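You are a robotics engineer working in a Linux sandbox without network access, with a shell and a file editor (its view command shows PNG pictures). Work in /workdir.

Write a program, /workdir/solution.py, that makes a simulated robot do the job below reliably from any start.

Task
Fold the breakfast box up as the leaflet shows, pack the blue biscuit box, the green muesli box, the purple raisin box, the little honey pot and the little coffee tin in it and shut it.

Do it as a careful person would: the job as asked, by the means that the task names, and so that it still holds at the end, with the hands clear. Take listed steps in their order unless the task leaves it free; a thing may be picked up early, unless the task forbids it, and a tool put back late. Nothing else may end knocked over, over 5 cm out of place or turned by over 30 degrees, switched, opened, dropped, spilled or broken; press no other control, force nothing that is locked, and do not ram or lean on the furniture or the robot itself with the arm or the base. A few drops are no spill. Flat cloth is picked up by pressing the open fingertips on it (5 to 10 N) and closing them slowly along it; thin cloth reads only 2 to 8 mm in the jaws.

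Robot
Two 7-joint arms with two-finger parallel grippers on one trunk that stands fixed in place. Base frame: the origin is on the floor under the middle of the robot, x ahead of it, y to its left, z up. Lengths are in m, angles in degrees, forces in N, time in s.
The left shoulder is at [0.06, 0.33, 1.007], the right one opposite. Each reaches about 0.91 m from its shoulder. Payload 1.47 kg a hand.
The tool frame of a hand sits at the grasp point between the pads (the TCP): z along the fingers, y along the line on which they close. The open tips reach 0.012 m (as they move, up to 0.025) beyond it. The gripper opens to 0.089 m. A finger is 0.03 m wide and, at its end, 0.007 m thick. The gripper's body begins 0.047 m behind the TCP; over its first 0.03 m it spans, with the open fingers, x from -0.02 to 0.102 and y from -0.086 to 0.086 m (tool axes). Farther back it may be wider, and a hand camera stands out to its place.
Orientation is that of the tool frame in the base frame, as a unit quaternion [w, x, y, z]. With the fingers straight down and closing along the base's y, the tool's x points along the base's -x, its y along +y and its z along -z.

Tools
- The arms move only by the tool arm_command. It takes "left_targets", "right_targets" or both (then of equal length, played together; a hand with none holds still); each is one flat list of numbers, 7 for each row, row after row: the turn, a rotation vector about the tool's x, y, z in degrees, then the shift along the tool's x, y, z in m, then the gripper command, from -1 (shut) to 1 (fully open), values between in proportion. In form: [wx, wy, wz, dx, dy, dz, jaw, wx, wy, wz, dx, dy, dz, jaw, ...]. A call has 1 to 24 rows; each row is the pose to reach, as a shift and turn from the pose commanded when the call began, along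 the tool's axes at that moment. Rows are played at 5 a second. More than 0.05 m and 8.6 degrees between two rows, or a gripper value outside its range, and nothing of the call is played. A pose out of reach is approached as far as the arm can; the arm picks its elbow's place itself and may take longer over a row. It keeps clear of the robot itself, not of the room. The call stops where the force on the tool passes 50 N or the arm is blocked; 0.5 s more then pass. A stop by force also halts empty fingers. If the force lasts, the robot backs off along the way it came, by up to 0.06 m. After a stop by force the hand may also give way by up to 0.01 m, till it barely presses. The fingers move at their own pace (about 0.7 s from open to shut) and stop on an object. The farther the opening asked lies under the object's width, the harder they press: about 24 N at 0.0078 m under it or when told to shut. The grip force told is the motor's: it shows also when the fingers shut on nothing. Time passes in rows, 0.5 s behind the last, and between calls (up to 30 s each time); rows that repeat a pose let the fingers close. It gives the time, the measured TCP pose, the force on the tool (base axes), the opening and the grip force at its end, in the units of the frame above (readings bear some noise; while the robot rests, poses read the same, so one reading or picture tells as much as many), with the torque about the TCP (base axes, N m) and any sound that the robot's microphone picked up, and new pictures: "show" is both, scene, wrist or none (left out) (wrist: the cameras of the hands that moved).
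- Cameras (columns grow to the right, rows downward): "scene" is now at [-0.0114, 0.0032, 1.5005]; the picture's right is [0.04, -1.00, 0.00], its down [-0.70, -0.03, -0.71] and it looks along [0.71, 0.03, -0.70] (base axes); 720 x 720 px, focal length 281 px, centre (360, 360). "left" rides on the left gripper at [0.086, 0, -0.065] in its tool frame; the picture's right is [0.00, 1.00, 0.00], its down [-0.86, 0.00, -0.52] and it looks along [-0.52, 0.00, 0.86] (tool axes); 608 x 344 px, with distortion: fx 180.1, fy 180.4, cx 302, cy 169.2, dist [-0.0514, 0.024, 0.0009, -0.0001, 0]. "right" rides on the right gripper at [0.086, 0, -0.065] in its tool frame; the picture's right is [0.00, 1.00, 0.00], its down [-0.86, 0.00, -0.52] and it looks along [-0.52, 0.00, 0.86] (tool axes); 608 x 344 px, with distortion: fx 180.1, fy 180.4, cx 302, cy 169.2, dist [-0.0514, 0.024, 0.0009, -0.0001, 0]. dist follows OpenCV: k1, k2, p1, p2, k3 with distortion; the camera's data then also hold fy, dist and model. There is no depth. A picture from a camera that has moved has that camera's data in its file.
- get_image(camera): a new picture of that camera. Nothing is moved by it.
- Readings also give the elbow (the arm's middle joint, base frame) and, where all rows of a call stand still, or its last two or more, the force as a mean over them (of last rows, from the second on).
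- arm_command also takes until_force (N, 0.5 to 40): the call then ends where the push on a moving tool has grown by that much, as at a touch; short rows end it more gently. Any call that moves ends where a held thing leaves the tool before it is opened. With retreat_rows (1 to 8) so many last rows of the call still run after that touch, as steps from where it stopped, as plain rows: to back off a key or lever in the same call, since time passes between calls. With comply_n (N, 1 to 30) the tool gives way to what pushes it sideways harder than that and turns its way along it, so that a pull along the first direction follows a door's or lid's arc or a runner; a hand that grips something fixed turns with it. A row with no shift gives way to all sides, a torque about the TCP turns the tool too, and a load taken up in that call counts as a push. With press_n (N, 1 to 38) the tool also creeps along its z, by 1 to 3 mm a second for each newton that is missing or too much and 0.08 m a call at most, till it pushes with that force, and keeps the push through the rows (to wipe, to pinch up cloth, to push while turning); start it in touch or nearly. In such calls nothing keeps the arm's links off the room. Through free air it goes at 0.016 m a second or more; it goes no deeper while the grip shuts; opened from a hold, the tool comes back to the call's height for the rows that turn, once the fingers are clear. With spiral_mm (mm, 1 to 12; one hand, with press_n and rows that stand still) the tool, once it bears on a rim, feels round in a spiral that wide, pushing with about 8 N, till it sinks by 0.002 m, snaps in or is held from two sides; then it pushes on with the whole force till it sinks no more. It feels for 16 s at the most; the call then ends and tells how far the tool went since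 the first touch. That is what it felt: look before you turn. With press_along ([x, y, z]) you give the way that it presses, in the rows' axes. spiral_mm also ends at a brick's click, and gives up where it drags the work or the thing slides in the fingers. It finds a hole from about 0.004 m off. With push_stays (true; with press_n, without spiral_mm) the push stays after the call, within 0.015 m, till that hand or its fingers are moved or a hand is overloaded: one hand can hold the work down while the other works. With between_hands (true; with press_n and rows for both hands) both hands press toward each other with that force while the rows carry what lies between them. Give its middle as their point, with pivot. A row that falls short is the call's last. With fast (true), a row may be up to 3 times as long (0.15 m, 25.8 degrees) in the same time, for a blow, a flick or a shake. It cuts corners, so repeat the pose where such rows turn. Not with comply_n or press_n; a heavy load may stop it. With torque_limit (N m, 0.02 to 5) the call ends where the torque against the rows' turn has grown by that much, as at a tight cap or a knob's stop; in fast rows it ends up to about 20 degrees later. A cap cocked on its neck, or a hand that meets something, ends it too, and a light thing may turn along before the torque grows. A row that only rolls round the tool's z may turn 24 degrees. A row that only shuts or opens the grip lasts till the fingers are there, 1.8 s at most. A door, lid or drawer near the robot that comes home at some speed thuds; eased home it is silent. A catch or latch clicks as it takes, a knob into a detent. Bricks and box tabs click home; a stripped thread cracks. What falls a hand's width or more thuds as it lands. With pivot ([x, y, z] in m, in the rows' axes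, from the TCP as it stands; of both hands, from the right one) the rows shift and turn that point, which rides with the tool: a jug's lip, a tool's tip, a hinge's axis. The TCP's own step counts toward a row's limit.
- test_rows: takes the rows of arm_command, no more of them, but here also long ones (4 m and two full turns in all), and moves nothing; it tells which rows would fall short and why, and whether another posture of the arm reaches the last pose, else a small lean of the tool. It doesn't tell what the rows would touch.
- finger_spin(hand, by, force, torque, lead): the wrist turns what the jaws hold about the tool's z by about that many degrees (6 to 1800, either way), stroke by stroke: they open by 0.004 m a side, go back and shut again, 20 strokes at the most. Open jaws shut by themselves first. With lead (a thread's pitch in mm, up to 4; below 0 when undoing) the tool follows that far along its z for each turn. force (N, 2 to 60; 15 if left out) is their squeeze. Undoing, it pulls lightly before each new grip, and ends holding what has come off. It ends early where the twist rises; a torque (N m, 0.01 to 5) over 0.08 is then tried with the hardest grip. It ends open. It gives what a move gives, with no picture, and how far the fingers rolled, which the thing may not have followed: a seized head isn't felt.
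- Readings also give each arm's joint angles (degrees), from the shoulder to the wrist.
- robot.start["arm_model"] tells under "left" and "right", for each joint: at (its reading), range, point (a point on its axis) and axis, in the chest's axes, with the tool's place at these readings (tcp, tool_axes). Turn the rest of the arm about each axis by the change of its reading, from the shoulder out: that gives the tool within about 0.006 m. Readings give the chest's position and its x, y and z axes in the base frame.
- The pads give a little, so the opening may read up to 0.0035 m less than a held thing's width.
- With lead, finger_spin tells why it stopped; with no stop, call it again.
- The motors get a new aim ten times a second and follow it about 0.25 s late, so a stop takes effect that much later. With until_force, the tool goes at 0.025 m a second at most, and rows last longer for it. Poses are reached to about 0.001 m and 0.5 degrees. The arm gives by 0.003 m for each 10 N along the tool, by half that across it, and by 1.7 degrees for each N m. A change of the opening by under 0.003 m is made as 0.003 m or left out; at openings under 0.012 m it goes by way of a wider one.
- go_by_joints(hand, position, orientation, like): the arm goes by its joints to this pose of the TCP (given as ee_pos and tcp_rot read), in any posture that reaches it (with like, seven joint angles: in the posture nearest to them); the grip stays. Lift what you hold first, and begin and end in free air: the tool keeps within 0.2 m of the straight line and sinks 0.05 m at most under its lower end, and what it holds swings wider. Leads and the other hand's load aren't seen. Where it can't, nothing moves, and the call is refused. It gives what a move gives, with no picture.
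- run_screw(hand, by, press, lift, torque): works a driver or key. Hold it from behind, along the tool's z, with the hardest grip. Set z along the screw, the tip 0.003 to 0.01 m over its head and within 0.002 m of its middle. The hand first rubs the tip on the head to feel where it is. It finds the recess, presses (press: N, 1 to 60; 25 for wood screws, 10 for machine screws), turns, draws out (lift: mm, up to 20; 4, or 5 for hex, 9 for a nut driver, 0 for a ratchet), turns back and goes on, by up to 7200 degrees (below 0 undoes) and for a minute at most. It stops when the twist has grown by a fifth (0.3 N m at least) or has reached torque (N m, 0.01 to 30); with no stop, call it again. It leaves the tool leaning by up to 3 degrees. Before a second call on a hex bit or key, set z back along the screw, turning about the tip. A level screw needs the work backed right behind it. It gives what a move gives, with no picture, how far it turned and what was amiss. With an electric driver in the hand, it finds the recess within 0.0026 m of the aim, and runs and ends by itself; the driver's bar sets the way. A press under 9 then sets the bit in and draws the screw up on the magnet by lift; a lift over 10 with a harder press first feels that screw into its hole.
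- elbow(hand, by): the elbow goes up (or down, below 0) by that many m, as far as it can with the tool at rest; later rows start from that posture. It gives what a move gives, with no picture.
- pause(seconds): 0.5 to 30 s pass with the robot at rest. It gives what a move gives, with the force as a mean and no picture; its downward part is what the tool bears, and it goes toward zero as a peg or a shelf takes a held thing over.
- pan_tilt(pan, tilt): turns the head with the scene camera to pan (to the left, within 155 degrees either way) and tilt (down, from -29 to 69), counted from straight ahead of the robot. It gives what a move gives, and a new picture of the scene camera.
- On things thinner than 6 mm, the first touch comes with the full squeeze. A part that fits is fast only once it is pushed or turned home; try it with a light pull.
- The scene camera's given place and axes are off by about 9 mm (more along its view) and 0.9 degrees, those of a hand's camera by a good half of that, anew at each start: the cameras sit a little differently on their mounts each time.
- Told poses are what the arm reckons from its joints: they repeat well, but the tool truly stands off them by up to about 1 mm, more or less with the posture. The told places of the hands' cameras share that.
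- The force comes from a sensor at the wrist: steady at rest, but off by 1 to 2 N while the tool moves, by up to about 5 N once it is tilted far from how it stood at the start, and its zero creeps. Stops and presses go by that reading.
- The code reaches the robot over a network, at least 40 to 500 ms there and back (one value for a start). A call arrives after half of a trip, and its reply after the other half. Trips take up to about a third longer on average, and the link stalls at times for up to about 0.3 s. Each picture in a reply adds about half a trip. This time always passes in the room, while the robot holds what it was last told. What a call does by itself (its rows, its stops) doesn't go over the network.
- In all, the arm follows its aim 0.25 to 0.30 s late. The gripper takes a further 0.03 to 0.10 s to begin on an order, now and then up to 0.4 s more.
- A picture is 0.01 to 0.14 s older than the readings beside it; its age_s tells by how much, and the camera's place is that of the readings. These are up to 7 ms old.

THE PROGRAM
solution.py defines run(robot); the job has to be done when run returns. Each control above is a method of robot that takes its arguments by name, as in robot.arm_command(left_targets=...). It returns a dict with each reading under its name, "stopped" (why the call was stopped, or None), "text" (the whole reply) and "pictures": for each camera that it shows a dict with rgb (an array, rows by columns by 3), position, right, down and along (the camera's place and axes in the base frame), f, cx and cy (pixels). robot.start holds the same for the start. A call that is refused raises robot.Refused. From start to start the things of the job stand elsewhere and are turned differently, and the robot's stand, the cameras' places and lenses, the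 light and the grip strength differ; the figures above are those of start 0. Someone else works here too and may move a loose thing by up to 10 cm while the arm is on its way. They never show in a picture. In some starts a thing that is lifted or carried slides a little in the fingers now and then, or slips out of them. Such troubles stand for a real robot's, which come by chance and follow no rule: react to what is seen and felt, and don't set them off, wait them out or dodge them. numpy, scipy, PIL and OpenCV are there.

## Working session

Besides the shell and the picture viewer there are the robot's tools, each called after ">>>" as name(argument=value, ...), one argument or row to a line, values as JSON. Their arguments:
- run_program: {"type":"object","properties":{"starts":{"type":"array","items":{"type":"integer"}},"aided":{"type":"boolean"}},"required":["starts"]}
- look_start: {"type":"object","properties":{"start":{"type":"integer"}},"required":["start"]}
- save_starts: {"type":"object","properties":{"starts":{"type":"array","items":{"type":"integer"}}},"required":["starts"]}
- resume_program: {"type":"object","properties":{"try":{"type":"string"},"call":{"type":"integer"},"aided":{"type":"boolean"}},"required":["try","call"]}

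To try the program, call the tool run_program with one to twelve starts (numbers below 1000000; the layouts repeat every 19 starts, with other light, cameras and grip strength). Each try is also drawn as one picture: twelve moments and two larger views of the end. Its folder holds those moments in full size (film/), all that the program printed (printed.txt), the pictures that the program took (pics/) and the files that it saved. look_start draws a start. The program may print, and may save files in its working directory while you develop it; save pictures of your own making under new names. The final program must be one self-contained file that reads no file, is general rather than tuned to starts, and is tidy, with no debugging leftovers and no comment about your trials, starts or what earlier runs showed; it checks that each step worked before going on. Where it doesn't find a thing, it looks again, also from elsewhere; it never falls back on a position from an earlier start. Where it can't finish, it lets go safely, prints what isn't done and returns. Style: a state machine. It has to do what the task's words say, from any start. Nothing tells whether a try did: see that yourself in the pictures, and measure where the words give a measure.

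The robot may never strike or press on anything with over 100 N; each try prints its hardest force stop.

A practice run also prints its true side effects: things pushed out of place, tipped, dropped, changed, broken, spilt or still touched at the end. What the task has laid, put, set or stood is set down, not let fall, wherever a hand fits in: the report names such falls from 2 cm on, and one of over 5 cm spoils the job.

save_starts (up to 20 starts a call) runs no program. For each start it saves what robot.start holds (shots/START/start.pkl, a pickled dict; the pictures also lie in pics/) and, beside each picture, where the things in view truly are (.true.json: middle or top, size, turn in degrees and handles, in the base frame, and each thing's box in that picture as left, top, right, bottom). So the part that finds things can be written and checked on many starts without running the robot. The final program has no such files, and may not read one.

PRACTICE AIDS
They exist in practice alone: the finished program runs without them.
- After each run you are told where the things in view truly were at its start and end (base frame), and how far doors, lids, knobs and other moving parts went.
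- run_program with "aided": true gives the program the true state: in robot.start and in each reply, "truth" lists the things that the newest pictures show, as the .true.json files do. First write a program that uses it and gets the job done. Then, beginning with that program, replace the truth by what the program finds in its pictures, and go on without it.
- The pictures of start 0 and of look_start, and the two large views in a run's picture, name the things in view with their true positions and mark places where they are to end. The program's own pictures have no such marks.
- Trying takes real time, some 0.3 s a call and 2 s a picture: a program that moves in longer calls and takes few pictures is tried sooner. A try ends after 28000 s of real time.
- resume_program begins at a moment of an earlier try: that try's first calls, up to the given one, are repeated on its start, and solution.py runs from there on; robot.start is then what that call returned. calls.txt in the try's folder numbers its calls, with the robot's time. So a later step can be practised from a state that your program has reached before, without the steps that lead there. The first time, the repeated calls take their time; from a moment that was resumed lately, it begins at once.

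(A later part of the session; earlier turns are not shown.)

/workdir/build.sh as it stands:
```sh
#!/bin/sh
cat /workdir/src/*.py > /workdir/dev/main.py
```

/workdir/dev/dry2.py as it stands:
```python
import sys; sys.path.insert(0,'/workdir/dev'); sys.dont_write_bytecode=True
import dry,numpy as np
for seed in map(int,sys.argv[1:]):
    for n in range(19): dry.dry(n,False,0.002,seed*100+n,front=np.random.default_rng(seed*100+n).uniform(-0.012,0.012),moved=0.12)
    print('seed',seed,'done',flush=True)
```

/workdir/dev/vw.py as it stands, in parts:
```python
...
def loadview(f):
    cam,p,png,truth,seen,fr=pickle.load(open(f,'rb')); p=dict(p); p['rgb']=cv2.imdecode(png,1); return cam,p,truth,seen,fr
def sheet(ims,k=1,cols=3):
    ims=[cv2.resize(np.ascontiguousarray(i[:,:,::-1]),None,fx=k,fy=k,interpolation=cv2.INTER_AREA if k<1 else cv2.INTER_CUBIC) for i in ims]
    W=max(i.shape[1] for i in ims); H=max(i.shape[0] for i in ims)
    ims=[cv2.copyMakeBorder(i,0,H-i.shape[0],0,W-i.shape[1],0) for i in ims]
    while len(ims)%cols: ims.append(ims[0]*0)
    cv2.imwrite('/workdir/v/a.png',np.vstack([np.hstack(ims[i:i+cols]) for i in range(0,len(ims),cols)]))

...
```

```bash
cd /workdir && sed -n 230,444p src/b_vision.py; cat dev/harness.py
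```

```text
def search_box(view, grid, table, angles, guess=None):
    """The box's frame, to about a cell and two degrees, from anywhere in the view."""
    card = is_card(view.from_above(grid, table)).astype(np.float32)
    window = Grid((-0.35, -0.35), (0.35, 0.35), grid.cell)
    eye = view.eye() - (guess.origin if guess else [0.55, 0, table])
    corners = panel_corners(angles)
    best = (-np.inf, None)
    for yaw in np.arange(-180, 180, 3):
        turned = [points @ turn(yaw * UP).T for points in corners]
        shape = window.paint([eye + (p - eye) * eye[2] / (eye[2] - p[:, 2:]) for p in turned])
        pattern = 2 * shape.astype(np.float32) - cv2.dilate(shape, disc(0.025 / grid.cell))
        match = cv2.filter2D(card, -1, pattern, borderType=cv2.BORDER_CONSTANT) / shape.sum()
        cell = np.unravel_index(match.argmax(), match.shape)
        if match[cell] > best[0]:
            best = (match[cell], Frame(*(grid.low + np.array(cell) * grid.cell), table, yaw))
    return best[1] if best[0] > 0.5 else None


Outline = namedtuple('Outline', 'points pixels normals weight')


def find_outline(view, box, angles, span):
    """Where the picture shows the box's outline, within `span` of where it is expected."""
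    placed = fold_up(angles)
    eye = box.local(view.eye())
    rim = visible_rim(placed, eye)
    keep = np.isinf(first_hit(placed, eye, rim.points + 0.004 * rim.outward))
    keep &= view.shows(view.project(box.world(rim.points)), 5)
    rim = Rim(*(part[keep] for part in rim))
    if len(rim.points) < 10:
        return None
    offsets = np.arange(-24, 24.1, 0.5)
    pixels, normals, scale = view.edge_lines(box, rim)
    lines, along = pixels[:, None] + offsets[:, None] * normals[:, None], normals[:, None, ::-1] * [1, -1]
    profiles = np.mean([sample(view.warmth, lines + step * along) for step in (-1.5, 0, 1.5)], axis=0)
    drop = -np.gradient(cv2.GaussianBlur(profiles, (0, 0), sigmaX=1.6, sigmaY=0.01), axis=1)
    near = np.abs(offsets) <= np.clip(span * scale, 2, 22)[:, None]
    peak = np.where(near, drop, -np.inf).argmax(axis=1)
    before, top, after = (drop[np.arange(len(peak)), peak + k] for k in (-1, 0, 1))
    found = (top > 0.25 * np.percentile(top, 80)) & (top > 1.2) & (top >= np.maximum(before, after))
    fraction = (before - after) / np.minimum(2 * (before - 2 * top + after), -1e-6)
    pixels = pixels + normals * (offsets[peak] + 0.5 * fraction)[:, None]
    weight = np.interp(rim.points[:, 2], [CARD, 0.01, 0.055, 0.08], [1.0, 0.5, 0.5, 0.15])
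    return Outline(rim.points[found], pixels[found], normals[found] * weight[found, None], weight.sum())


BOX_DOUBT = (0.05, 0.05, 20)
POSE_DOUBT = (0.0015, 0.0015, 0.25)


def soften(misses, scale):
    """Lets misses well above the scale count for little."""
    return np.sign(misses) * scale * np.sqrt(np.log1p((misses / scale) ** 2))


def fit_box(views, box, angles, spans=(0.012, 0.005, 0.003), cameras=()):
    """Lays the model's outline on the pictures, ever more closely; also corrects the mounts of `cameras`.

    Each picture may see the box a little aside, as an arm does not stand quite where it is told to be.
    Gives the box's frame and the least share of the outline that a picture bears out.
    """
    doubt = np.concatenate([BOX_DOUBT] + [POSE_DOUBT] * len(views) + [camera.mount_doubt for camera in cameras])

    def unpack(values):
        shifts, mounts = np.split(values * doubt, [3 + 3 * len(views)])
        shift, *asides = shifts.reshape(-1, 3)
        return [box.moved(*(shift + aside)) for aside in asides], dict(zip(cameras, mounts.reshape(-1, 6)))

    def misses(values):
        frames, mounts = unpack(values)
        return [((view.project(frame.world(edge.points), mounts.get(view.camera)) - edge.pixels) * edge.normals).sum(1)
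                for view, frame, edge in zip(views, frames, edges)]

    values = np.zeros(len(doubt))
    for span in spans:
        edges = [find_outline(view, frame, angles, span) for view, frame in zip(views, unpack(values)[0])]
        if not all(edges):
            return box, 0.0
        values = least_squares(lambda v: np.concatenate([soften(np.concatenate(misses(v)), 150 * span), 0.7 * v]),
                               values).x
        for camera, mount in unpack(values)[1].items():
            camera.mount = mount
    shares = [np.linalg.norm(edge.normals[np.abs(miss) < 1.2], axis=1).sum() / edge.weight
              for edge, miss in zip(edges, misses(values))]
    return box.moved(*(values * doubt)[:3]), min(shares)


def agreement(view, box, angles):
    """A score for these angles: edges where the panels should have them, and card within the outline."""
    rim = visible_rim(fold_up(angles), box.local(view.eye()))
    pixels, normals, _ = view.edge_lines(box, rim)
    (xx, xy, yy), (x, y) = sample(view.slopes, pixels[None])[0].T, normals.T
    steepness = np.sqrt(np.maximum(xx * x * x + 2 * xy * x * y + yy * y * y, 0))
    crowding = np.exp(-cdist(pixels, pixels, 'sqeuclidean') / 12).sum(axis=1)
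    edges = ((np.tanh(steepness / 0.15) - 0.3) * view.shows(pixels, 2) / crowding).sum()
    shape = np.zeros(view.card.shape, np.uint8)
    for corners in panel_corners(angles):
        cv2.fillConvexPoly(shape, np.round(view.project(box.world(corners)) * 16).astype(np.int32), 1, shift=4)
    return edges + 0.02 * (view.card * shape).sum()


def fit_angles(view, box, before, likely):
    """The angles of all creases, after work that should have taken some of them from `before` to `likely`."""
    def score(trial):
        return agreement(view, box, trial) + sum(abs(trial[name] - likely[name]) < 10 for name in likely)

    angles = max(({**before, **{name: before[name] + share * (goal - before[name]) for name, goal in likely.items()}}
                  for share in np.linspace(0, 1, 11)), key=score)
    if 'lid' in likely:
        angles = max([angles] + [{**angles, 'back wall': wall, 'lid': lid, 'flap': flap} for wall, lid, flap in product(
            range(32, 90, 7), range(12, 80, 7), (55, 85))], key=score)
    for name in likely:
        angles = max(({**angles, name: angle} for angle in np.arange(0, likely[name] + 30, 3)), key=score)
        angles = max(({**angles, name: angles[name] + step} for step in (-2, -1, 0, 1, 2)), key=score)
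    return {name: float(angle) if angle > 7 else 0.0 for name, angle in angles.items()}


class Table:
    """The table's height and front edge, where it is bare, and how far each spot is from anything tall."""

    grid = Grid((0.2, -0.8), (1.1, 0.8), 0.004)
    THICKNESS = 0.03

    def __init__(self, view, height):
        self.height = height
        points, rgb = self.grid.points(height), view.from_above(self.grid, height)
        red, _, blue = np.moveaxis(rgb, -1, 0)
        middle = np.abs(points[0, :, 1]) < 0.45
        warmth = np.percentile(((red - blue) / (red + blue + 1))[:, middle], 30, axis=1)
        fall = np.convolve(warmth, [-1] * 5 + [1] * 5, 'valid')[:int(0.35 / self.grid.cell)]
        floor_ends = self.grid.low[0] + (fall.argmax() + 4.5) * self.grid.cell
        self.front = floor_ends + (floor_ends - view.eye()[0]) * self.THICKNESS / (view.eye()[2] - height)
        on_top = points[..., 0] > self.front
        tone = np.percentile(blue[on_top & middle], 35)
        self.bare = on_top & (blue < 1.7 * tone)
        white = ((blue > 2.0 * tone) & on_top & ~is_card(rgb)).astype(np.uint8)
        low = np.ones(self.grid.shape, np.uint8)
        for outline in cv2.findContours(white, cv2.RETR_EXTERNAL, cv2.CHAIN_APPROX_SIMPLE)[0]:
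            if cv2.contourArea(outline) * self.grid.cell ** 2 > 0.015:
                cv2.fillConvexPoly(low, cv2.convexHull(outline), 0)
        self.free = cv2.distanceTransform(low, cv2.DIST_L2, 5) * self.grid.cell

    def clearance(self, balls):
        """How far the balls keep from the leaflet and the walls."""
        return (self.grid.look_up(self.free, balls) - balls[:, 3]).min()


def colour_signal(rgb, thing, cell):
    """An image in which the thing's top stands out: a pot or tin by its white label, a box by its colour.

    Glare pales a colour, so a bluish tint counts for more where it is bright.
    """
    red, green, blue = np.moveaxis(rgb, -1, 0)
    if thing.round:
        white = np.minimum(np.maximum(2 * blue - red, 0), np.minimum(red, green))
        label = cv2.morphologyEx(white, cv2.MORPH_CLOSE, disc(0.003 / cell))
        return cv2.morphologyEx(label, cv2.MORPH_TOPHAT, disc(0.022 / cell))
    tint = {'blue': np.minimum(blue - red, 2 * (blue - green)) / 2, 'purple': np.minimum(red, blue) - green,
            'green': green - np.maximum(red, blue)}[thing.colour]
    tint = np.maximum(cv2.blur(tint, (3, 3)), 0)
    if thing.colour != 'green':
        tint *= np.interp(green, [2.2, 3.4], [1, 4])
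    return cv2.morphologyEx(tint, cv2.MORPH_CLOSE, disc(0.012 / cell))


def top_pattern(thing, yaw, cell, ring):
    """Weights that take the mean over the thing's top less the mean over a ring around it.

    Of a round thing's ring only the sector toward `yaw` counts, if that is given.
    """
    half = int((np.hypot(thing.length, thing.width) / 2 + ring + 0.001) / cell)
    x, y = (np.indices((2 * half + 1,) * 2) - half) * cell
    along, across = x * cosd(yaw or 0) + y * sind(yaw or 0), y * cosd(yaw or 0) - x * sind(yaw or 0)
    if thing.round:
        beyond = np.hypot(x, y) - LABEL_RADIUS
    else:
        beyond = np.maximum(np.abs(along) - thing.length / 2, np.abs(across) - thing.width / 2)
    top = np.clip(0.5 - beyond / cell, 0, 1)
    around = np.clip(0.5 - (beyond - ring) / cell, 0, 1) - top
    if thing.round and yaw is not None:
        around *= along > 2 * np.abs(across)
    return (top / top.sum() - around / around.sum()).astype(np.float32)


def find_thing(view, thing, grid, floor, allowed=True):
    """The frame of a thing that lies on the level `floor`, or None."""
    rgb = view.from_above(grid, floor + thing.height) / view.tone
    signal = colour_signal(rgb, thing, grid.cell)
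    allowed = allowed & cv2.erode(rgb.any(axis=-1).astype(np.uint8), disc((thing.length / 2 + 0.004) / grid.cell),
                                  borderValue=0).astype(bool)

    def matches(yaws, ring):
        return np.array([cv2.filter2D(signal, -1, top_pattern(thing, yaw, grid.cell, ring)) for yaw in yaws])

    def best_of(yaws, ring):
        contrasts = matches(yaws, ring) * allowed
        which, *cell = np.unravel_index(contrasts.argmax(), contrasts.shape)
        return yaws[which], tuple(cell), contrasts.max()

    if thing.round:
        red, green, blue = np.moveaxis(cv2.blur(rgb, (3, 3)), -1, 0)
        redness = cv2.dilate(np.minimum(red - 2 * green + blue, red - 2 * blue + green), disc(0.026 / grid.cell))
        cream = cv2.GaussianBlur(green - blue, (0, 0), 0.006 / grid.cell) > 0.02
        closed = matches(range(0, 360, 45), 0.005).min(axis=0) > 0.5
        allowed = allowed & cream & closed & ((redness > 0.25) == (thing.colour == 'red'))
    yaw, cell, contrast = best_of([None], 0.005) if thing.round else best_of(np.arange(0, 180, 12), 0.02)
    if contrast < (0.8 if thing.round else 0.11):
        return None
    if not thing.round:
        allowed = allowed & (np.linalg.norm(np.moveaxis(np.indices(grid.shape), 0, -1) - cell, axis=-1)
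                             < 0.008 / grid.cell)
        yaw, cell, _ = best_of(yaw + np.arange(-10, 10.1, 1), 0.005)
    return Frame(*(grid.low + np.array(cell) * grid.cell), floor, yaw or 0.0)
import sys,pickle,time,traceback,numpy as np,glob,os
import main as M
from spy import Spy,SH
STATES=('sides','ears','front_wall','lid_edges','back_wall','packing','shutting')
NAME={'flap':'lid flap','right wing':'right lid wing','left wing':'left lid wing'}
class Stop(Exception): pass
def go(robot,resume=None,truth=False,stop=None,patch=None,state=None):
    """resume=(try, call)"""
    spy=Spy(robot,resume[1] if resume else 0); snaps={}; Job=M.Job; first=None
    job=Job(spy); spy.job=job
    if resume:
        snaps={k:v for k,v in pickle.load(open(f'/workdir/runs/{resume[0]}/snaps.pkl','rb')).items() if k<=resume[1]}
        first,d,a,sp=pickle.loads(snaps[resume[1]]); job.__dict__.update(d); job.arms.__dict__.update(a); spy.truth={**sp,**spy.truth}
        job.places={next(t for t in M.THINGS if t.name==k.name):v for k,v in job.places.items()}; job.packed={t for t in M.THINGS if t.name in [k.name for k in job.packed]}
    first=state or first
    M.Job=lambda r:job
    def wrap(name):
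        f=getattr(M,name)
        def g(job):
            if name==stop: raise Stop
            if spy.n not in snaps:
                a={k:v for k,v in job.arms.__dict__.items() if k!='robot'}; a['readings']={k:v for k,v in a['readings'].items() if k!='pictures'}
                snaps[spy.n]=pickle.dumps((name,{k:v for k,v in job.__dict__.items() if k not in('robot','arms')},a,spy.truth)); pickle.dump(snaps,open('snaps.pkl','wb'))
                print(f'== {name} at {spy.n} t={job.arms.readings["clock"]:.0f} real={time.time()-spy.t0:.0f} cpu={time.process_time():.0f}')
            return f(job)
        g.__name__=name; setattr(M,name,g)
    for n in STATES: wrap(n)
    if first:
        def survey(job): return getattr(M,first)
        M.survey=survey
    lab=Job.look_at_box
    def look_at_box(self):
        before=(self.box,dict(self.angles),dict(self.expected),self.locked); v=lab(self); t=spy.truth.get('breakfast box')
        pickle.dump((before,self.box,self.angles,self.cameras,self.table.height),open(f'look_{spy.n:03d}.pkl','wb'))
        e=f' err {np.round((self.box.origin[:2]-t["centre"][:2])*1000,1)} {M.wrap(self.box.yaw-t["yaw"]):.1f}' if t else ''
        ta={n:spy.truth.get('breakfast box '+NAME.get(n,n),{}).get('now') for n in M.PANELS}
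        e+=''.join(f' {SH[NAME.get(n,n)]}={self.angles[n]:.0f}/{a:.0f}' for n,a in ta.items() if a is not None and (n in before[2] or abs(a-self.angles[n])>4))
        print(f'   box {np.round(self.box.origin[:2],3)} {self.box.yaw:.1f}{e}'); return v
    ft=Job.feel_table
    def feel_table(self):
        h=ft(self); print(f'   table {h:.4f}'); return h
    Job.feel_table=feel_table
    Job.look_at_box=look_at_box
    if patch: patch(job)
    try: M.run(spy)
    except Stop: print('stopped')
    except Exception: print(traceback.format_exc())
    print(f'end t={job.arms.readings["clock"]:.0f} real={time.time()-spy.t0:.0f} cpu={time.process_time():.0f}')

def first_look(job):
    def work(job,*a,**k):
        spy=job.robot
        for th in M.THINGS:
            t=spy.truth.get(th.name); p=job.places.get(th)
            print('  ',th.colour,'MISSING' if not p else 'no truth' if not t else f'{np.round((p.origin[:2]-t["centre"][:2])*1000)} {0 if th.round else M.wrap(p.yaw-t["yaw"],180):.0f}')
        pickle.dump((job.table,job.box,job.places,job.cameras),open('first.pkl','wb')); raise Stop
    type(job).work=work
def one_lid(job):
    job.tries['lid']=4
def spoil(*kinds):
    def patch(job):
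        sp=M.shutting_plan
        def plan(box,angles):
            k=(kinds+('',)*9)[job.tries['lid']]
            M.HORN_WIDTH,M.HORN_INSIDE=(0.025,-0.038) if k=='jam' else (0.036,-0.029)
            p=sp(box,angles)
            if k=='open': p=p[:-6]+[M.stroke('right',[M.shifted(p[-7].paths['right'][-1],-0.07*box.axes[:,1])],0.01),M.stroke('left',[M.shifted(p[-7].paths['left'][-1],box.axes[:,1]*0.14+M.UP*0.05)],0.01)]
            if k=='outside': p=p[:-6]+[M.stroke('right',[M.shifted(p[-7].paths['right'][-1],-0.014*box.axes[:,1])],0.01),M.stroke('left',p[-5].paths['left'],0.005),M.stroke('right',[M.shifted(p[-7].paths['right'][-1],-0.07*box.axes[:,1])],0.01)]+p[-2:]
            return p
        M.shutting_plan=plan
    return patch
def few(job):
    c=job.count
    M.Job_count=type(job).count
    type(job).count=lambda s,t,m:M.Job_count(s,t,2 if m==5 else m)
    M.MOST_TROUBLES=1
def fine(job):
    few(job)
    wp=M.wing_plan
    def plan(*a):
        p=wp(*a); back=p[6].paths['right']
        return p[:6]+[M.stroke('right',[q]) for q in M.rows_through(back[0],back[1:-1],0.006)]+[M.stroke('right',[M.shifted(back[-2],z*M.UP)]) for z in (0.01,0.02,0.04,0.09)]+p[7:]
    M.wing_plan=plan
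    w=type(job).work
    def work(s,*a,**k):
        w(s,*a,**k); raise Stop
    type(job).work=work
```

```bash
cd /workdir && ls runs/053_start141 | head -80 | tr '\n' ' '; echo; grep -n "^== \|^   box\|Trouble" runs/053_start141/printed.txt | sed -n 1,60p | cut -c1-200; grep -n "^27[0-4] " runs/053_start141/printed.txt | cut -c1-600; cat dev/vw.py; cat dev/spy.py
```

```text
calls.txt film film.png log.txt look_217.pkl look_230.pkl look_248.pkl look_262.pkl look_283.pkl look_297.pkl look_314.pkl look_327.pkl look_344.pkl look_367.pkl look_373.pkl look_397.pkl look_403.pkl look_428.pkl look_434.pkl look_457.pkl look_481.pkl look_503.pkl pics printed.txt snaps.pkl solution.py view_217_right.pkl view_220_scene.pkl view_230_right.pkl view_233_scene.pkl view_248_right.pkl view_251_scene.pkl view_262_right.pkl view_264_scene.pkl view_266_left.pkl view_279_right.pkl view_281_scene.pkl view_283_right.pkl view_285_scene.pkl view_288_right.pkl view_297_right.pkl view_300_scene.pkl view_303_left.pkl view_314_right.pkl view_316_scene.pkl view_318_right.pkl view_327_right.pkl view_330_scene.pkl view_332_left.pkl view_344_right.pkl view_346_scene.pkl view_348_right.pkl view_353_left.pkl view_357_right.pkl view_361_left.pkl view_367_right.pkl view_369_scene.pkl view_371_right.pkl view_373_right.pkl view_375_scene.pkl view_378_left.pkl view_382_right.pkl view_387_left.pkl view_391_right.pkl view_397_right.pkl view_399_scene.pkl view_401_right.pkl view_403_right.pkl view_405_scene.pkl view_409_left.pkl view_414_right.pkl view_419_left.pkl view_423_right.pkl view_428_right.pkl view_430_scene.pkl view_432_right.pkl view_434_right.pkl view_437_scene.pkl view_441_left.pkl view_445_right.pkl 
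import pickle,cv2,glob,numpy as np
def loadview(f):
    cam,p,png,truth,seen,fr=pickle.load(open(f,'rb')); p=dict(p); p['rgb']=cv2.imdecode(png,1); return cam,p,truth,seen,fr
def sheet(ims,k=1,cols=3):
    ims=[cv2.resize(np.ascontiguousarray(i[:,:,::-1]),None,fx=k,fy=k,interpolation=cv2.INTER_AREA if k<1 else cv2.INTER_CUBIC) for i in ims]
    W=max(i.shape[1] for i in ims); H=max(i.shape[0] for i in ims)
    ims=[cv2.copyMakeBorder(i,0,H-i.shape[0],0,W-i.shape[1],0) for i in ims]
    while len(ims)%cols: ims.append(ims[0]*0)
    cv2.imwrite('/workdir/v/a.png',np.vstack([np.hstack(ims[i:i+cols]) for i in range(0,len(ims),cols)]))

NAME={'flap':'lid flap','right wing':'right lid wing','left wing':'left lid wing'}
def looks(pattern):
    import main as M
    for f in sorted(glob.glob(f'/workdir/runs/{pattern}/look_*.pkl')):
        before,box,angles,mounts,h=pickle.load(open(f,'rb'))
        vf=glob.glob(f.replace('look_','view_').replace('.pkl','_*.pkl'))
        if not vf: continue
        cam,p,T,seen,fr=loadview(vf[0]); t=T['breakfast box']
        ta={n:(T.get('breakfast box '+NAME.get(n,n),{}).get('now',0.) if n!='base' else 0.) for n in M.PANELS}
        yield dict(file=f,view=M.View(mounts[cam],p),before=before,box=box,angles=angles,tbox=M.Frame(*t['centre'][:2],0.74,t['yaw']),tangles=ta,T=T,tilt=t['tilt'])
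def overlay(view,box,angles,k=3,crop=True,gain=1.0):
    import main as M
    placed=M.fold_up(angles); rim=M.visible_rim(placed,box.local(view.eye()))
    px=view.project(box.world(rim.points)); im=np.clip(view.rgb*gain,0,255).astype(np.uint8)
    im=cv2.resize(im,None,fx=k,fy=k,interpolation=cv2.INTER_CUBIC)
    for p in px: cv2.circle(im,tuple(np.round((p+0.5)*k-0.5).astype(int)),1,(0,255,0),-1)
    lo=np.maximum(px.min(0)-12,0).astype(int)*k; hi=(px.max(0)+12).astype(int)*k
    return im[lo[1]:hi[1],lo[0]:hi[0]] if crop else im
def snap(run,call):
    import main as M
    first,d,a,sp=pickle.loads(pickle.load(open(f'/workdir/runs/{run}/snaps.pkl','rb'))[call])
    job=M.Job.__new__(M.Job); job.__dict__.update(d); job.arms=M.Arms.__new__(M.Arms); job.arms.__dict__.update(a)
    job.places={next(t for t in M.THINGS if t.name==k.name):v for k,v in job.places.items()}
    return job,sp
"""development wrapper: logs every call, keeps truth beside pictures, saves job states for resuming"""
import sys,pickle,json,numpy as np,traceback,time
from scipy.spatial.transform import Rotation as Rot
np.set_printoptions(suppress=True,precision=4,linewidth=200)
SH={'right side':'rS','left side':'lS','right front ear':'rfE','left front ear':'lfE','right back ear':'rbE','left back ear':'lbE','front wall':'FW','wall top':'WT','inner wall':'IW','back wall':'BW','lid':'LID','lid flap':'FL','left lid wing':'lW','right lid wing':'rW'}
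class Spy:
    def __init__(s,robot,n=0):
        s._r=robot; s.start=robot.start; s.Refused=robot.Refused; s.n=n; s.job=None; s.ang={}; s.pb=None; s.truth={}; s.items={}
        s.log=open('log.txt','w',buffering=1); sys.stdout=s.log; s.np=0; s.t0=time.time()
        s._truth(robot.start)
    def _truth(s,r):
        for t in r.get('truth',[]): s.truth[t['name']]=t
    def __getattr__(s,name):
        if name.startswith('__'): raise AttributeError(name)
        f=getattr(s._r,name)
        def call(**kw):
            r=f(**kw); s.n+=1; s._truth(r); s._log(name,kw,r); return r
        return call
    def _log(s,name,kw,r):
        import main as M
        fr=[f.name for f in traceback.extract_stack() if 'main.py' in f.filename and f.name not in ('run','command','play','move','move_both','note','<listcomp>','perform','picture','<genexpr>')]
        out=f'{s.n:3d} '+'>'.join(fr[-2:])
        box=getattr(s.job,'box',None) or M.Frame(0,0,0.74,0)
        f=lambda v,k=1:','.join(f'{x:.{k}f}' for x in v)
        hs=[h for h in ('left','right') if h+'_targets' in kw or kw.get('hand')==h or name=='pause']
        for h in hs:
            w,x,y,z=r[h+'_tcp_rot']; R=Rot.from_quat([x,y,z,w]).as_matrix(); wd=r[h+'_grip_width']
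            tip=np.array(r[h+'_ee_pos'])+R[:,2]*M.tip_length(wd); q=r[h+'_joint angles']
            out+=f' {h[0]}({f(box.local(tip)*1000,0)}) F({f(box.axes.T@r[h+"_contact_force"],0)}) w{wd*1000:.0f}'.replace('-0,','0,').replace('-0)','0)')
            if abs(q[6])>160: out+=f' j7={q[6]:.0f}'
            if name=='elbow': out+=f' ELBOW {s.job.arms.elbow_lean(h):.0f}'
        T={t['name']:t for t in r.get('truth',[])}
        if 'breakfast box' in T:
            t=T['breakfast box']; d=box.local(t['centre'])*1000; dy=(t['yaw']-box.yaw+180)%360-180
            v=np.r_[d,dy,t['tilt']]
            if s.pb is None or np.abs(v-s.pb).max()>1.2: out+=f' box({f(d,0)};{dy:.0f},{t["tilt"]})'; s.pb=v
        for k,t in sorted(T.items()):
            if 'moves' in t:
                k=SH[k[14:]]
                if abs(t['now']-s.ang.get(k,0))>1.5: out+=f' {k}={t["now"]:.0f}'; s.ang[k]=t['now']
            elif 'breakfast' not in k:
                c=np.array(t['centre']); o=s.items.get(k)
                if o is None: s.items[k]=c
                elif np.linalg.norm(c-o)>0.0025: out+=f' {k.split()[-2]}({f(box.local(c)*1000,0)};{(t["yaw"]-box.yaw+180)%360-180:.0f},{t.get("tilt")})'; s.items[k]=c
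        known=('clock','left_','right_','chest','head pan','left joints allow','right joints allow','stops so far')
        extra=[l for l in r['text'].split('\n') if l and not l.startswith(known) and name!='get_image']
        extra=[l.replace('the force on the tool changed by as much as was asked; the commanded pose now lies on the row\'s line, as far along as the tool got','touch').replace('; the commanded pose is now the measured one','') for l in extra]
        if extra: out+='  ## '+' / '.join(extra)[:220]
        for cam,p in r.get('pictures',{}).items():
            out+=f' pic:{cam}'
            if s.truth: pickle.dump((cam,{k:v for k,v in p.items() if k!='rgb'},__import__('cv2').imencode('.png',p['rgb'])[1],dict(s.truth),list(T),fr),open(f'view_{s.n:03d}_{cam}.pkl','wb'))
        print(out)
```

```bash
cd /workdir && grep -n "^== \|^   box\|Trouble" runs/053_start141/log.txt | sed -n 1,40p | cut -c1-160; awk '$1>=264 && $1<=286' runs/053_start141/log.txt | cut -c1-330; tail -n +265 runs/053_start141/calls.txt | head -12 | cut -c1-200
```

```text
11:== lid_edges at 214 t=620 real=72 cpu=1
15:   box [ 0.516 -0.103] 2.5 err [ 0.7 -0.2] 0.5 lW=91/91
25:== lid_edges at 226 t=650 real=142 cpu=3
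30:   box [ 0.51  -0.101] 20.0 err [ 0.3 -1.1] 0.0
46:== lid_edges at 245 t=708 real=291 cpu=5
50:   box [ 0.504 -0.107] 18.0 err [ 1.  -0.5] -0.0 rW=90/92
61:== lid_edges at 258 t=740 real=367 cpu=8
66:   box [ 0.505 -0.108] 18.1 err [ 0.1 -0.7] 0.1 FL=45/45
69:== packing at 264 t=753 real=398 cpu=10
79:== packing at 273 t=778 real=447 cpu=10
90:   box [ 0.504 -0.069] 28.8 err [ 0.3 -0.5] -0.2
103:== packing at 295 t=834 real=506 cpu=14
106:   box [ 0.505 -0.068] 28.8 err [ 0.7 -0.4] -0.2
120:== packing at 310 t=872 real=586 cpu=16
125:   box [ 0.505 -0.069] 28.7 err [0.2 0.2] -0.3
137:== packing at 325 t=910 real=668 cpu=17
140:   box [ 0.505 -0.069] 28.8 err [0.3 0.2] -0.2
153:== packing at 339 t=948 real=746 cpu=19
159:   box [ 0.505 -0.069] 28.8 err [0.3 0.5] -0.2
177:Trouble in packing the things: the blue biscuit box is not where it was
182:== packing at 365 t=1014 real=870 cpu=24
185:   box [ 0.505 -0.069] 28.8 err [0.5 0.1] -0.2
190:== packing at 371 t=1028 real=898 cpu=26
193:   box [ 0.506 -0.069] 28.8 err [0.6 0.1] -0.2
212:Trouble in packing the things: the blue biscuit box is not where it was
216:== packing at 394 t=1089 real=990 cpu=32
220:   box [ 0.505 -0.069] 28.8 err [0.4 0.1] -0.2
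225:== packing at 401 t=1103 real=1017 cpu=34
228:   box [ 0.505 -0.069] 28.7 err [0.5 0.1] -0.3
249:Trouble in packing the things: the blue biscuit box is not where it was
253:== packing at 426 t=1166 real=1103 cpu=39
256:   box [ 0.505 -0.069] 28.7 err [0.4 0.2] -0.3
261:== packing at 432 t=1180 real=1125 cpu=41
264:   box [ 0.505 -0.069] 28.7 err [0.1 0.3] -0.3
284:Trouble in packing the things: the blue biscuit box is not where it was
287:== packing at 455 t=1242 real=1213 cpu=46
290:   box [ 0.506 -0.069] 28.8 err [0.6 0.2] -0.2
310:Trouble in packing the things: the blue biscuit box is not where it was
314:== packing at 479 t=1303 real=1303 cpu=52
317:   box [ 0.505 -0.069] 28.7 err [0.5 0.2] -0.3
264 searching_views>head_views pic:scene
265 move_thing>travel l(165,466,104) F(0,0,0) w88
266 move_thing>look_closely pic:left
267 carry>travel l(165,466,104) F(0,0,0) w88
268 carry>feel l(165,467,14) F(0,0,0) w88
269 move_thing>carry l(165,467,8) F(0,0,1) w70
270 move_thing>carry l(180,1,37) F(0,0,0) w70 box(-1,-1,-0;1,0) biscuit(179,0,37;-179,0) BW=41  ## left hand out of reach, approached as far as the arm can: row 23 (row 23: the arm is stretched; short by 0.006 m and 0.0 degrees)
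271 move_thing>carry l(178,3,65) F(0,0,0) w70 biscuit(178,3,66;-179,0)  ## left hand out of reach, approached as far as the arm can: row 2 (row 2: the arm is stretched; short by 0.01 m and 0.0 degrees)
272 set_down>feel l(178,3,8) F(0,0,0) w70 biscuit(178,3,9;-179,0)  ## stopped in row 17 (left hand): touch
273 carry>set_down l(177,5,90) F(0,0,0) w76
274 go_home>travel l(177,5,90) F(0,0,0) w76  ## left hand out of reach, approached as far as the arm can: row 1 (row 1: the arm is stretched; short by 0.043 m and 0.0 degrees)
275 go_home>travel l(177,5,94) F(0,0,0) w89
276 go_home>travel l(-34,565,219) F(0,0,0) w89 box(11,38,-0;11,0) FL=44
277 go_home>travel l(-31,565,219) F(0,0,0) w89
278 view_of_box>travel r(-46,41,210) F(0,0,0) w89
279 look_at_box>view_of_box pic:right
280 go_home>travel r(-292,-233,219) F(0,0,0) w89
281 find_box>head_views pic:scene
282 view_of_box>travel r(-46,41,210) F(0,0,0) w89 box(-0,1,-0;-0,0)
283 look_at_box>view_of_box pic:right
284 go_home>travel r(-349,-209,219) F(0,0,0) w89
285 searching_views>head_views pic:scene
286 move_thing>travel r(35,-382,102) F(0,0,0) w79
265 757.5 s arm_command
266 757.5 s get_image
267 758.8 s arm_command
268 764.0 s arm_command
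269 765.6 s arm_command
270 770.8 s arm_command
271 771.8 s arm_command
272 775.7 s arm_command
273 778.0 s arm_command
274 778.8 s arm_command
275 780.2 s arm_command
276 784.6 s arm_command
```

```bash
cd /workdir && grep -h "out of reach" runs/*/log.txt runs/*/printed.txt 2>/dev/null | cut -c1-420 | tail -20; grep -l "out of reach" runs/*/log.txt runs/*/printed.txt; cat dry.sh dry2.sh; ls dev
```

```text
240 work>travel r(126,201,168) F(0,0,0) w0 ELBOW 27  ## right hand out of reach, approached as far as the arm can: row 1
261 go_home>travel l(-55,566,218) F(0,0,0) w89 ELBOW 37  ## left hand out of reach, approached as far as the arm can: row 1
232 view_of_box>travel r(-46,39,319) F(-1,0,0) w89 ELBOW 32  ## right hand out of reach, approached as far as the arm can: row 1
235 go_home>travel r(-229,-306,220) F(0,0,0) w89 ELBOW 64  ## right hand out of reach, approached as far as the arm can: row 1
248 go_home>travel r(-308,-228,220) F(0,0,0) w89 ELBOW 41  ## right hand out of reach, approached as far as the arm can: row 1
266 go_home>travel r(-289,-237,219) F(-1,1,0) w88 ELBOW 47  ## right hand out of reach, approached as far as the arm can: row 1
276 go_home>travel l(-31,563,218) F(0,0,0) w89 ELBOW 45  ## left hand out of reach, approached as far as the arm can: row 1
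280 go_home>travel r(-288,-237,219) F(0,0,0) w88 ELBOW 42  ## right hand out of reach, approached as far as the arm can: row 1
238 work>travel r(123,201,180) F(0,1,0) w0 ELBOW 28  ## right hand out of reach, approached as far as the arm can: row 1
260 go_home>travel l(-32,564,218) F(0,0,0) w88 ELBOW 43  ## left hand out of reach, approached as far as the arm can: row 1
270 move_thing>carry l(180,1,37) F(0,0,0) w70 box(-1,-1,-0;1,0) biscuit(179,0,37;-179,0) BW=41  ## left hand out of reach, approached as far as the arm can: row 23 (row 23: the arm is stretched; short by 0.006 m and 0.0 degrees)
271 move_thing>carry l(178,3,65) F(0,0,0) w70 biscuit(178,3,66;-179,0)  ## left hand out of reach, approached as far as the arm can: row 2 (row 2: the arm is stretched; short by 0.01 m and 0.0 degrees)
274 go_home>travel l(177,5,90) F(0,0,0) w76  ## left hand out of reach, approached as far as the arm can: row 1 (row 1: the arm is stretched; short by 0.043 m and 0.0 degrees)
299 go_home>travel r(-349,-209,220) F(0,0,0) w89 ELBOW 35  ## right hand out of reach, approached as far as the arm can: row 1
312 go_home>travel l(56,527,219) F(0,1,1) w89 ELBOW 36  ## left hand out of reach, approached as far as the arm can: row 1
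341 go_home>travel l(54,528,220) F(0,0,0) w89 ELBOW 26  ## left hand out of reach, approached as far as the arm can: row 1
384 go_home>travel r(-349,-209,218) F(0,0,0) w89 ELBOW 26  ## right hand out of reach, approached as far as the arm can: row 1
436 go_home>travel r(-349,-210,218) F(0,0,0) w89 ELBOW 38  ## right hand out of reach, approached as far as the arm can: row 1
right hand out of reach, approached as far as the arm can: row 8 (row 8: joint 7 at its end (1 is at the shoulder); short by 0.04 m and 4.0 degrees)
right hand out of reach, approached as far as the arm can: row 3 (row 3: joint 7 at its end (1 is at the shoulder); short by 0.025 m and 0.0 degrees)
runs/034_start9/log.txt
runs/035_start19/log.txt
runs/035_start26/log.txt
runs/035_start32/log.txt
runs/035_start37/log.txt
runs/036_start38/log.txt
runs/036_start39/log.txt
runs/036_start40/log.txt
runs/036_start41/log.txt
runs/036_start42/log.txt
runs/036_start43/log.txt
runs/036_start44/log.txt
runs/036_start45/log.txt
runs/036_start46/log.txt
runs/036_start48/log.txt
runs/036_start49/log.txt
runs/036_start50/log.txt
runs/037_start52/log.txt
runs/037_start53/log.txt
runs/037_start54/log.txt
runs/037_start55/log.txt
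runs/038_start56/log.txt
runs/038_start57/log.txt
runs/038_start64/log.txt
runs/038_start70/log.txt
runs/040_start124/log.txt
runs/041_start124/log.txt
runs/043_start124/log.txt
runs/044_start124/log.txt
runs/045_start124/log.txt
runs/046_start124/log.txt
runs/047_start136/log.txt
runs/047_start137/log.txt
runs/047_start139/log.txt
runs/047_start141/log.txt
runs/048_start141/log.txt
runs/051_start141/log.txt
runs/053_start141/log.txt
runs/002_start11/printed.txt
#!/bin/sh
export OMP_NUM_THREADS=1; ./build.sh
(timeout 550 python3 dev/dry.py 0 1 2 3 4 5 6 7 8 > v/d1.txt 2>&1 &  timeout 550 python3 dev/dry.py 9 10 11 12 13 14 15 16 17 18 > v/d2.txt 2>&1; wait); cat v/d1.txt v/d2.txt | sed -E 's/\[ *([-0-9.]+) +([-0-9.]+) *\]/\1,\2/g; s/0\././g; s/ \| / /g; s/ #(ears|front_wall|back_wall|done)//g; s/pack //g' | cut -c1-420
#!/bin/sh
export OMP_NUM_THREADS=1; ./build.sh
(timeout 570 python3 dev/dry2.py $1 > v/d1.txt & timeout 570 python3 dev/dry2.py $2 > v/d2.txt; wait); cat v/d1.txt v/d2.txt | sed -E 's/\[ *([-0-9.]+) +([-0-9.]+) *\]/\1,\2/g; s/0\././g; s/ \| / /g; s/ #(ears|front_wall|back_wall|done)//g; s/pack //g' | cut -c1-700
base0.py
bot.py
cam.py
cams.pkl
data.pkl
dry.py
dry2.py
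ed.py
fitc.py
geo.py
harness.py
kin.py
lay.py
main.py
mksnap.py
mont.py
patches.pkl
prim.py
scan.py
spy.py
t1.py
t2.py
t3.py
t_a.py
t_cal.py
t_cal2.py
t_d.py
t_ds.py
t_ev.py
t_gap.py
t_gap2.py
t_l.py
t_low.py
t_o.py
t_q.py
t_st.py
t_tab.py
t_th.py
t_v.py
t_w.py
t_x.py
tabs.pkl
view.py
vw.py
```

```bash
cd /workdir && grep -h "out of reach" runs/*/log.txt | grep -v ELBOW | cut -c1-420 | tail; grep -h -B2 -A6 "out of reach" runs/002_start11/printed.txt | cut -c1-300 | head -40; grep -h "is now the\|commanded pose" runs/*/printed.txt runs/*/log.txt | sed -E 's/[0-9.]+/N/g' | sed -E 's/.*## //' | sort | uniq -c | sort -rn | head -12 | cut -c1-300
```

```text
395 bring_box>travel l(-67,-9,75) F(-1,1,0) w39  ## left hand out of reach, approached as far as the arm can: row 1
401 go_home>travel l(-191,521,219) F(0,0,0) w89  ## left hand out of reach, approached as far as the arm can: row 1
403 view_of_box>travel r(-11,40,216) F(1,0,-1) w89  ## right hand out of reach, approached as far as the arm can: row 1
408 work>travel r(-2,-76,74) F(2,0,0) w8  ## right hand out of reach, approached as far as the arm can: row 1
413 work>travel l(-1,282,44) F(-1,2,-1) w89  ## left hand out of reach, approached as far as the arm can: row 1
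428 go_home>travel l(-195,523,219) F(0,0,0) w89  ## left hand out of reach, approached as far as the arm can: row 1
432 go_home>travel r(-186,-318,219) F(1,0,-1) w89  ## right hand out of reach, approached as far as the arm can: row 1
270 move_thing>carry l(180,1,37) F(0,0,0) w70 box(-1,-1,-0;1,0) biscuit(179,0,37;-179,0) BW=41  ## left hand out of reach, approached as far as the arm can: row 23 (row 23: the arm is stretched; short by 0.006 m and 0.0 degrees)
271 move_thing>carry l(178,3,65) F(0,0,0) w70 biscuit(178,3,66;-179,0)  ## left hand out of reach, approached as far as the arm can: row 2 (row 2: the arm is stretched; short by 0.01 m and 0.0 degrees)
274 go_home>travel l(177,5,90) F(0,0,0) w76  ## left hand out of reach, approached as far as the arm can: row 1 (row 1: the arm is stretched; short by 0.043 m and 0.0 degrees)
right_joint angles: [63.2, 80.6, -108.4, 64.5, 87.0, 134.5, 175.4]
right_elbow: [0.2342, -0.0971, 1.071]
right hand out of reach, approached as far as the arm can: row 8 (row 8: joint 7 at its end (1 is at the shoulder); short by 0.04 m and 4.0 degrees)
right joints allow a turn about the tool's z of: [0.0, -350.0]
chest position: [0.0001, -0.0, 1.0071]
chest axes: [[1.0, 0.0001, 0.0], [-0.0001, 1.0, 0.0], [0.0, 0.0, 1.0]]
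head pan, tilt: [1.3, 51.6]
right -> [0.5  0.02 0.83] 
 clock: 19.0
--
right_joint angles: [57.2, 85.2, -100.5, 60.3, 89.0, 125.4, 175.3]
right_elbow: [0.261, -0.1131, 1.0412]
right hand out of reach, approached as far as the arm can: row 3 (row 3: joint 7 at its end (1 is at the shoulder); short by 0.025 m and 0.0 degrees)
right joints allow a turn about the tool's z of: [0.0, -350.0]
chest position: [0.0001, -0.0, 1.0071]
chest axes: [[1.0, 0.0, 0.0], [0.0, 1.0, 0.0], [0.0, 0.0, 1.0]]
head pan, tilt: [1.3, 51.6]
right -> [ 0.45 -0.3   1.  ] 
 clock: 24.0
      3 Trouble in shutting the lid: stopped in row N (left hand): the force on the tool passed its limit at N N (the readings are from after the stop); the commanded pose is now the measured one
      1         stopped in row N (right hand): the force on the tool changed by as much as was asked; the commanded pose now lies on the row's line, as far along as the tool got stopped in row N (right hand): the force on the tool changed by as much as was asked; the commanded pose now lies on the r
      1         stopped in row N (left hand): the force on the tool changed by as much as was asked; the commanded pose now lies on the row's line, as far along as the tool got stopped in row N (left hand): the force on the tool changed by as much as was asked; the commanded pose now lies on the row
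```

```bash
cd /workdir && cat dev/dry.py; cat dev/dry2.py
```

```text
"""kinematic dry run of the state machine on the saved layouts"""
import sys,time,json,pickle,traceback; sys.path.insert(0,'/workdir/dev'); sys.dont_write_bytecode=True
import numpy as np, main as M
np.set_printoptions(suppress=True,precision=3)
def truth(n):
    T={}
    for c in ('left','right','scene'):
        T.update({t['name']:t for t in json.load(open(f'/workdir/shots/{n}/pics/000_{c}.true.json'))['things']})
    return T
class R:
    class Refused(Exception): pass
def dry(n,verbose=True,jitter=0,seed=0,hook=None,front=0,moved=0):
    rng=np.random.default_rng(seed)
    st=pickle.load(open(f'/workdir/shots/{n}/start.pkl','rb')); T=truth(n); r=R(); r.start=st
    job=M.Job(r); v=M.View(job.cameras['scene'],st['pictures']['scene']); job.table=pickle.load(open('/workdir/dev/tabs.pkl','rb'))[n]
    job.table.front+=front
    t=T['breakfast box']; job.box=M.Frame(*t['centre'][:2],0.74,t['yaw'])
    real={th:M.Frame(*T[th.name]['centre'][:2],0.74,T[th.name]['yaw']) for th in M.THINGS}
    inbox={}; log=[]; rows=[0]
    arms=job.arms
    for h in M.SIDEWAYS: arms.aim[h]=M.Arms.home(h)
    def play(rr):
        rows[0]+=max(map(len,rr.values()))
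        for h,p in rr.items():
            if p: arms.aim[h]=p[-1]
    arms.play=play; arms.measured=lambda h:arms.aim[h]; arms.elbow_lean=lambda h:0; arms.pause=lambda s:None
    arms.feel=lambda h,g,f:(play({h:[g]}),False)[1]; arms.bear=lambda h,p,f,s:arms.move(h,p)
    def perform(plan):
        job.seen=False
        for m in plan:
            (h,ps),*_=m.paths.items()
            if m.kind=='travel': arms.travel(h,ps[0],job.level())
            elif m.kind=='together': arms.move_both(m.paths['left'],m.paths['right'],m.step)
            else: arms.move(h,ps,m.step)
    job.perform=perform
    def look():
        if job.seen: return
        job.angles.update(job.expected); job.expected={}; arms.clicks=1
        if jitter: job.box=job.box.moved(*rng.normal(0,jitter,2),rng.normal(0,jitter*300))
        if moved and rng.random()<moved and len(inbox)<5:
            th=[t for t in M.THINGS if t not in inbox][rng.integers(5-len(inbox))]
            for _ in range(20):
                a=rng.uniform(0,360); p=real[th].moved(*(rng.uniform(0.03,0.1)*M.heading(a))[:2],rng.uniform(-30,30))
                if p.origin[0]>job.table.front+0.04 and abs(p.origin[1])<0.56 and p.origin[0]<0.86 and job.table.clearance(M.thing_balls(th,p))>0.03 and all(np.linalg.norm(p.origin-q.origin)>0.07 for t,q in real.items() if t!=th and t not in inbox) and M.gap_between(M.thing_balls(th,p),M.box_balls(job.box,job.angles))>0.01 and not (np.abs(job.box.local(p.origin)[:2]-[0,0.05])<(0.16,0.24)).all():
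                    real[th]=p; log.append(f'(moved {th.colour} {p.origin[:2]})'); break
        job.places=dict(real); job.packed=set(inbox)
        for th in inbox: job.places[th]=M.slot_of(th,job.box)
        job.seen=True
        if hook: hook(job,real,inbox,log)
    job.look=look; job.picture=lambda c:None
    M.find_thing=lambda view,th,*a:real[th]
    carry=job.carry
    def carry2(th,plan):
        (h,(op,)),=plan[4].paths.items(); (h,(tk,)),=plan[1].paths.items(); p=job.places[th]
        g=M.tip_of(op); dy=M.split_attitude(op.axes)[0]-M.split_attitude(tk.axes)[0]
        real[th]=M.Frame(g[0],g[1],0.74,p.yaw+dy)
        if job.locked and (np.abs(job.box.local(g)[:2])<(0.1,0.06)).all(): inbox[th]=1; log.append(f'pack {th.colour}/{h[0]}')
        else: log.append(f'park {th.colour}/{h[0]} {p.origin[:2]}->{g[:2]}')
        carry(th,plan)
    job.carry=carry2
    bb=job.bring_box
    def bb2(*a):
        b=job.box; r=bb(*a)
        if job.box is not b: log.append(f'box {job.box.origin[:2]} {M.wrap(job.box.yaw):.0f}')
        return r
    job.bring_box=bb2
    state=M.sides; t0=time.process_time(); ok=False; troubles=0; worst=0
    log.append(f'front {job.table.front:.3f} box {job.box.origin[:2]} {job.box.yaw:.0f}')
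    for i in range(150):
        t1=time.process_time()
        try: s=state(job)
        except M.Trouble as e:
            log.append(f'TROUBLE {state.__name__}: {e}'); troubles+=1; job.seen=False
            if troubles>3: break
            continue
        except Exception: log.append(traceback.format_exc()); break
        worst=max(worst,time.process_time()-t1)
        if s is not state: log.append('#'+(s.__name__ if s else 'done'))
        state=s
        if not state: ok=True; break
    if verbose or not ok or troubles: print(n,'OK' if ok else 'FAIL',f'cpu {time.process_time()-t0:.0f}/{worst:.0f} rows {rows[0]}',' | '.join(log),flush=True)
    return ok
if __name__=='__main__':
    for n in (map(int,sys.argv[1:]) if sys.argv[1:] else range(19)): dry(n)
import sys; sys.path.insert(0,'/workdir/dev'); sys.dont_write_bytecode=True
import dry,numpy as np
for seed in map(int,sys.argv[1:]):
    for n in range(19): dry.dry(n,False,0.002,seed*100+n,front=np.random.default_rng(seed*100+n).uniform(-0.012,0.012),moved=0.12)
    print('seed',seed,'done',flush=True)
```

```bash
cd /workdir && awk '$1>=344 && $1<=403' runs/053_start141/log.txt | cut -c1-170; cd dev && python3 -c "
from vw import *
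ims=[]
for f in ['346_scene','348_right','353_left','357_right','361_left','371_right']:
    cam,p,T,seen,fr=loadview('../runs/053_start141/view_'+f+'.pkl'); im=p['rgb']
    if cam=='scene': im=im[200:544,56:664]
    ims.append(im)
sheet(ims,1,2)"
```

```text
344 look_at_box>view_of_box pic:right
345 go_home>travel r(-350,-209,219) F(0,1,0) w89
346 searching_views>head_views pic:scene
347 move_thing>travel r(161,-63,101) F(0,0,0) w59
348 move_thing>look_closely pic:right
349 go_home>travel r(-350,-209,219) F(0,0,0) w89
350 move_thing>travel l(134,-59,183) F(0,1,1) w59
351 move_thing>travel l(134,-59,98) F(0,1,1) w59
352 move_thing>travel l(133,-61,100) F(0,1,1) w59
353 move_thing>look_closely pic:left
354 go_home>travel l(65,450,220) F(0,0,0) w89
355 go_home>travel l(56,527,219) F(0,1,0) w89
356 move_thing>travel r(137,-61,99) F(0,1,0) w59
357 move_thing>look_closely pic:right
358 go_home>travel r(-349,-209,219) F(0,0,0) w89
359 move_thing>travel l(132,-60,185) F(0,1,1) w59
360 move_thing>travel l(133,-60,100) F(0,1,1) w59
361 move_thing>look_closely pic:left
362 recover l(114,-57,170) F(0,1,1) w71
363 go_home>travel l(59,502,217) F(0,0,1) w89
364 go_home>travel l(57,527,217) F(0,0,0) w89
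365 go_home>travel l(56,527,219) F(0,0,0) w89
366 view_of_box>travel r(-45,39,211) F(0,0,0) w89
367 look_at_box>view_of_box pic:right
368 go_home>travel r(-350,-209,218) F(0,0,0) w89
369 searching_views>head_views pic:scene
370 move_thing>travel r(162,-63,105) F(0,0,0) w89
371 move_thing>look_closely pic:right
372 view_of_box>travel r(-45,39,211) F(0,0,0) w89
373 look_at_box>view_of_box pic:right
374 go_home>travel r(-350,-209,219) F(0,1,0) w89
375 searching_views>head_views pic:scene
376 move_thing>travel l(133,-59,184) F(0,1,1) w59
377 move_thing>travel l(133,-58,99) F(0,1,1) w59
378 move_thing>look_closely pic:left
379 go_home>travel l(66,451,219) F(0,0,0) w89
380 go_home>travel l(56,527,219) F(0,0,0) w89
381 move_thing>travel r(138,-61,100) F(0,0,0) w59
382 move_thing>look_closely pic:right
383 go_home>travel r(-349,-208,218) F(0,0,0) w89
384 go_home>travel r(-349,-209,218) F(0,0,0) w89 ELBOW 26  ## right hand out of reach, approached as far as the arm can: row 1
385 move_thing>travel l(132,-60,183) F(0,1,1) w59
386 move_thing>travel l(133,-60,99) F(0,1,1) w59
387 move_thing>look_closely pic:left
388 go_home>travel l(66,451,220) F(0,0,0) w89
389 go_home>travel l(56,527,219) F(0,0,1) w89
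390 move_thing>travel r(136,-62,100) F(0,0,0) w59
391 move_thing>look_closely pic:right
392 recover r(117,-58,170) F(0,0,0) w71
393 go_home>travel r(-350,-207,219) F(-1,0,0) w89
394 go_home>travel r(-349,-209,219) F(0,1,0) w89
395 view_of_box>travel r(-45,40,208) F(0,1,0) w89
396 view_of_box>travel r(-46,40,210) F(0,1,0) w89
397 look_at_box>view_of_box pic:right
398 go_home>travel r(-350,-209,217) F(0,1,0) w89
399 searching_views>head_views pic:scene
400 move_thing>travel r(162,-62,105) F(0,1,0) w89
401 move_thing>look_closely pic:right
402 view_of_box>travel r(-45,40,210) F(0,1,0) w89
403 look_at_box>view_of_box pic:right
```

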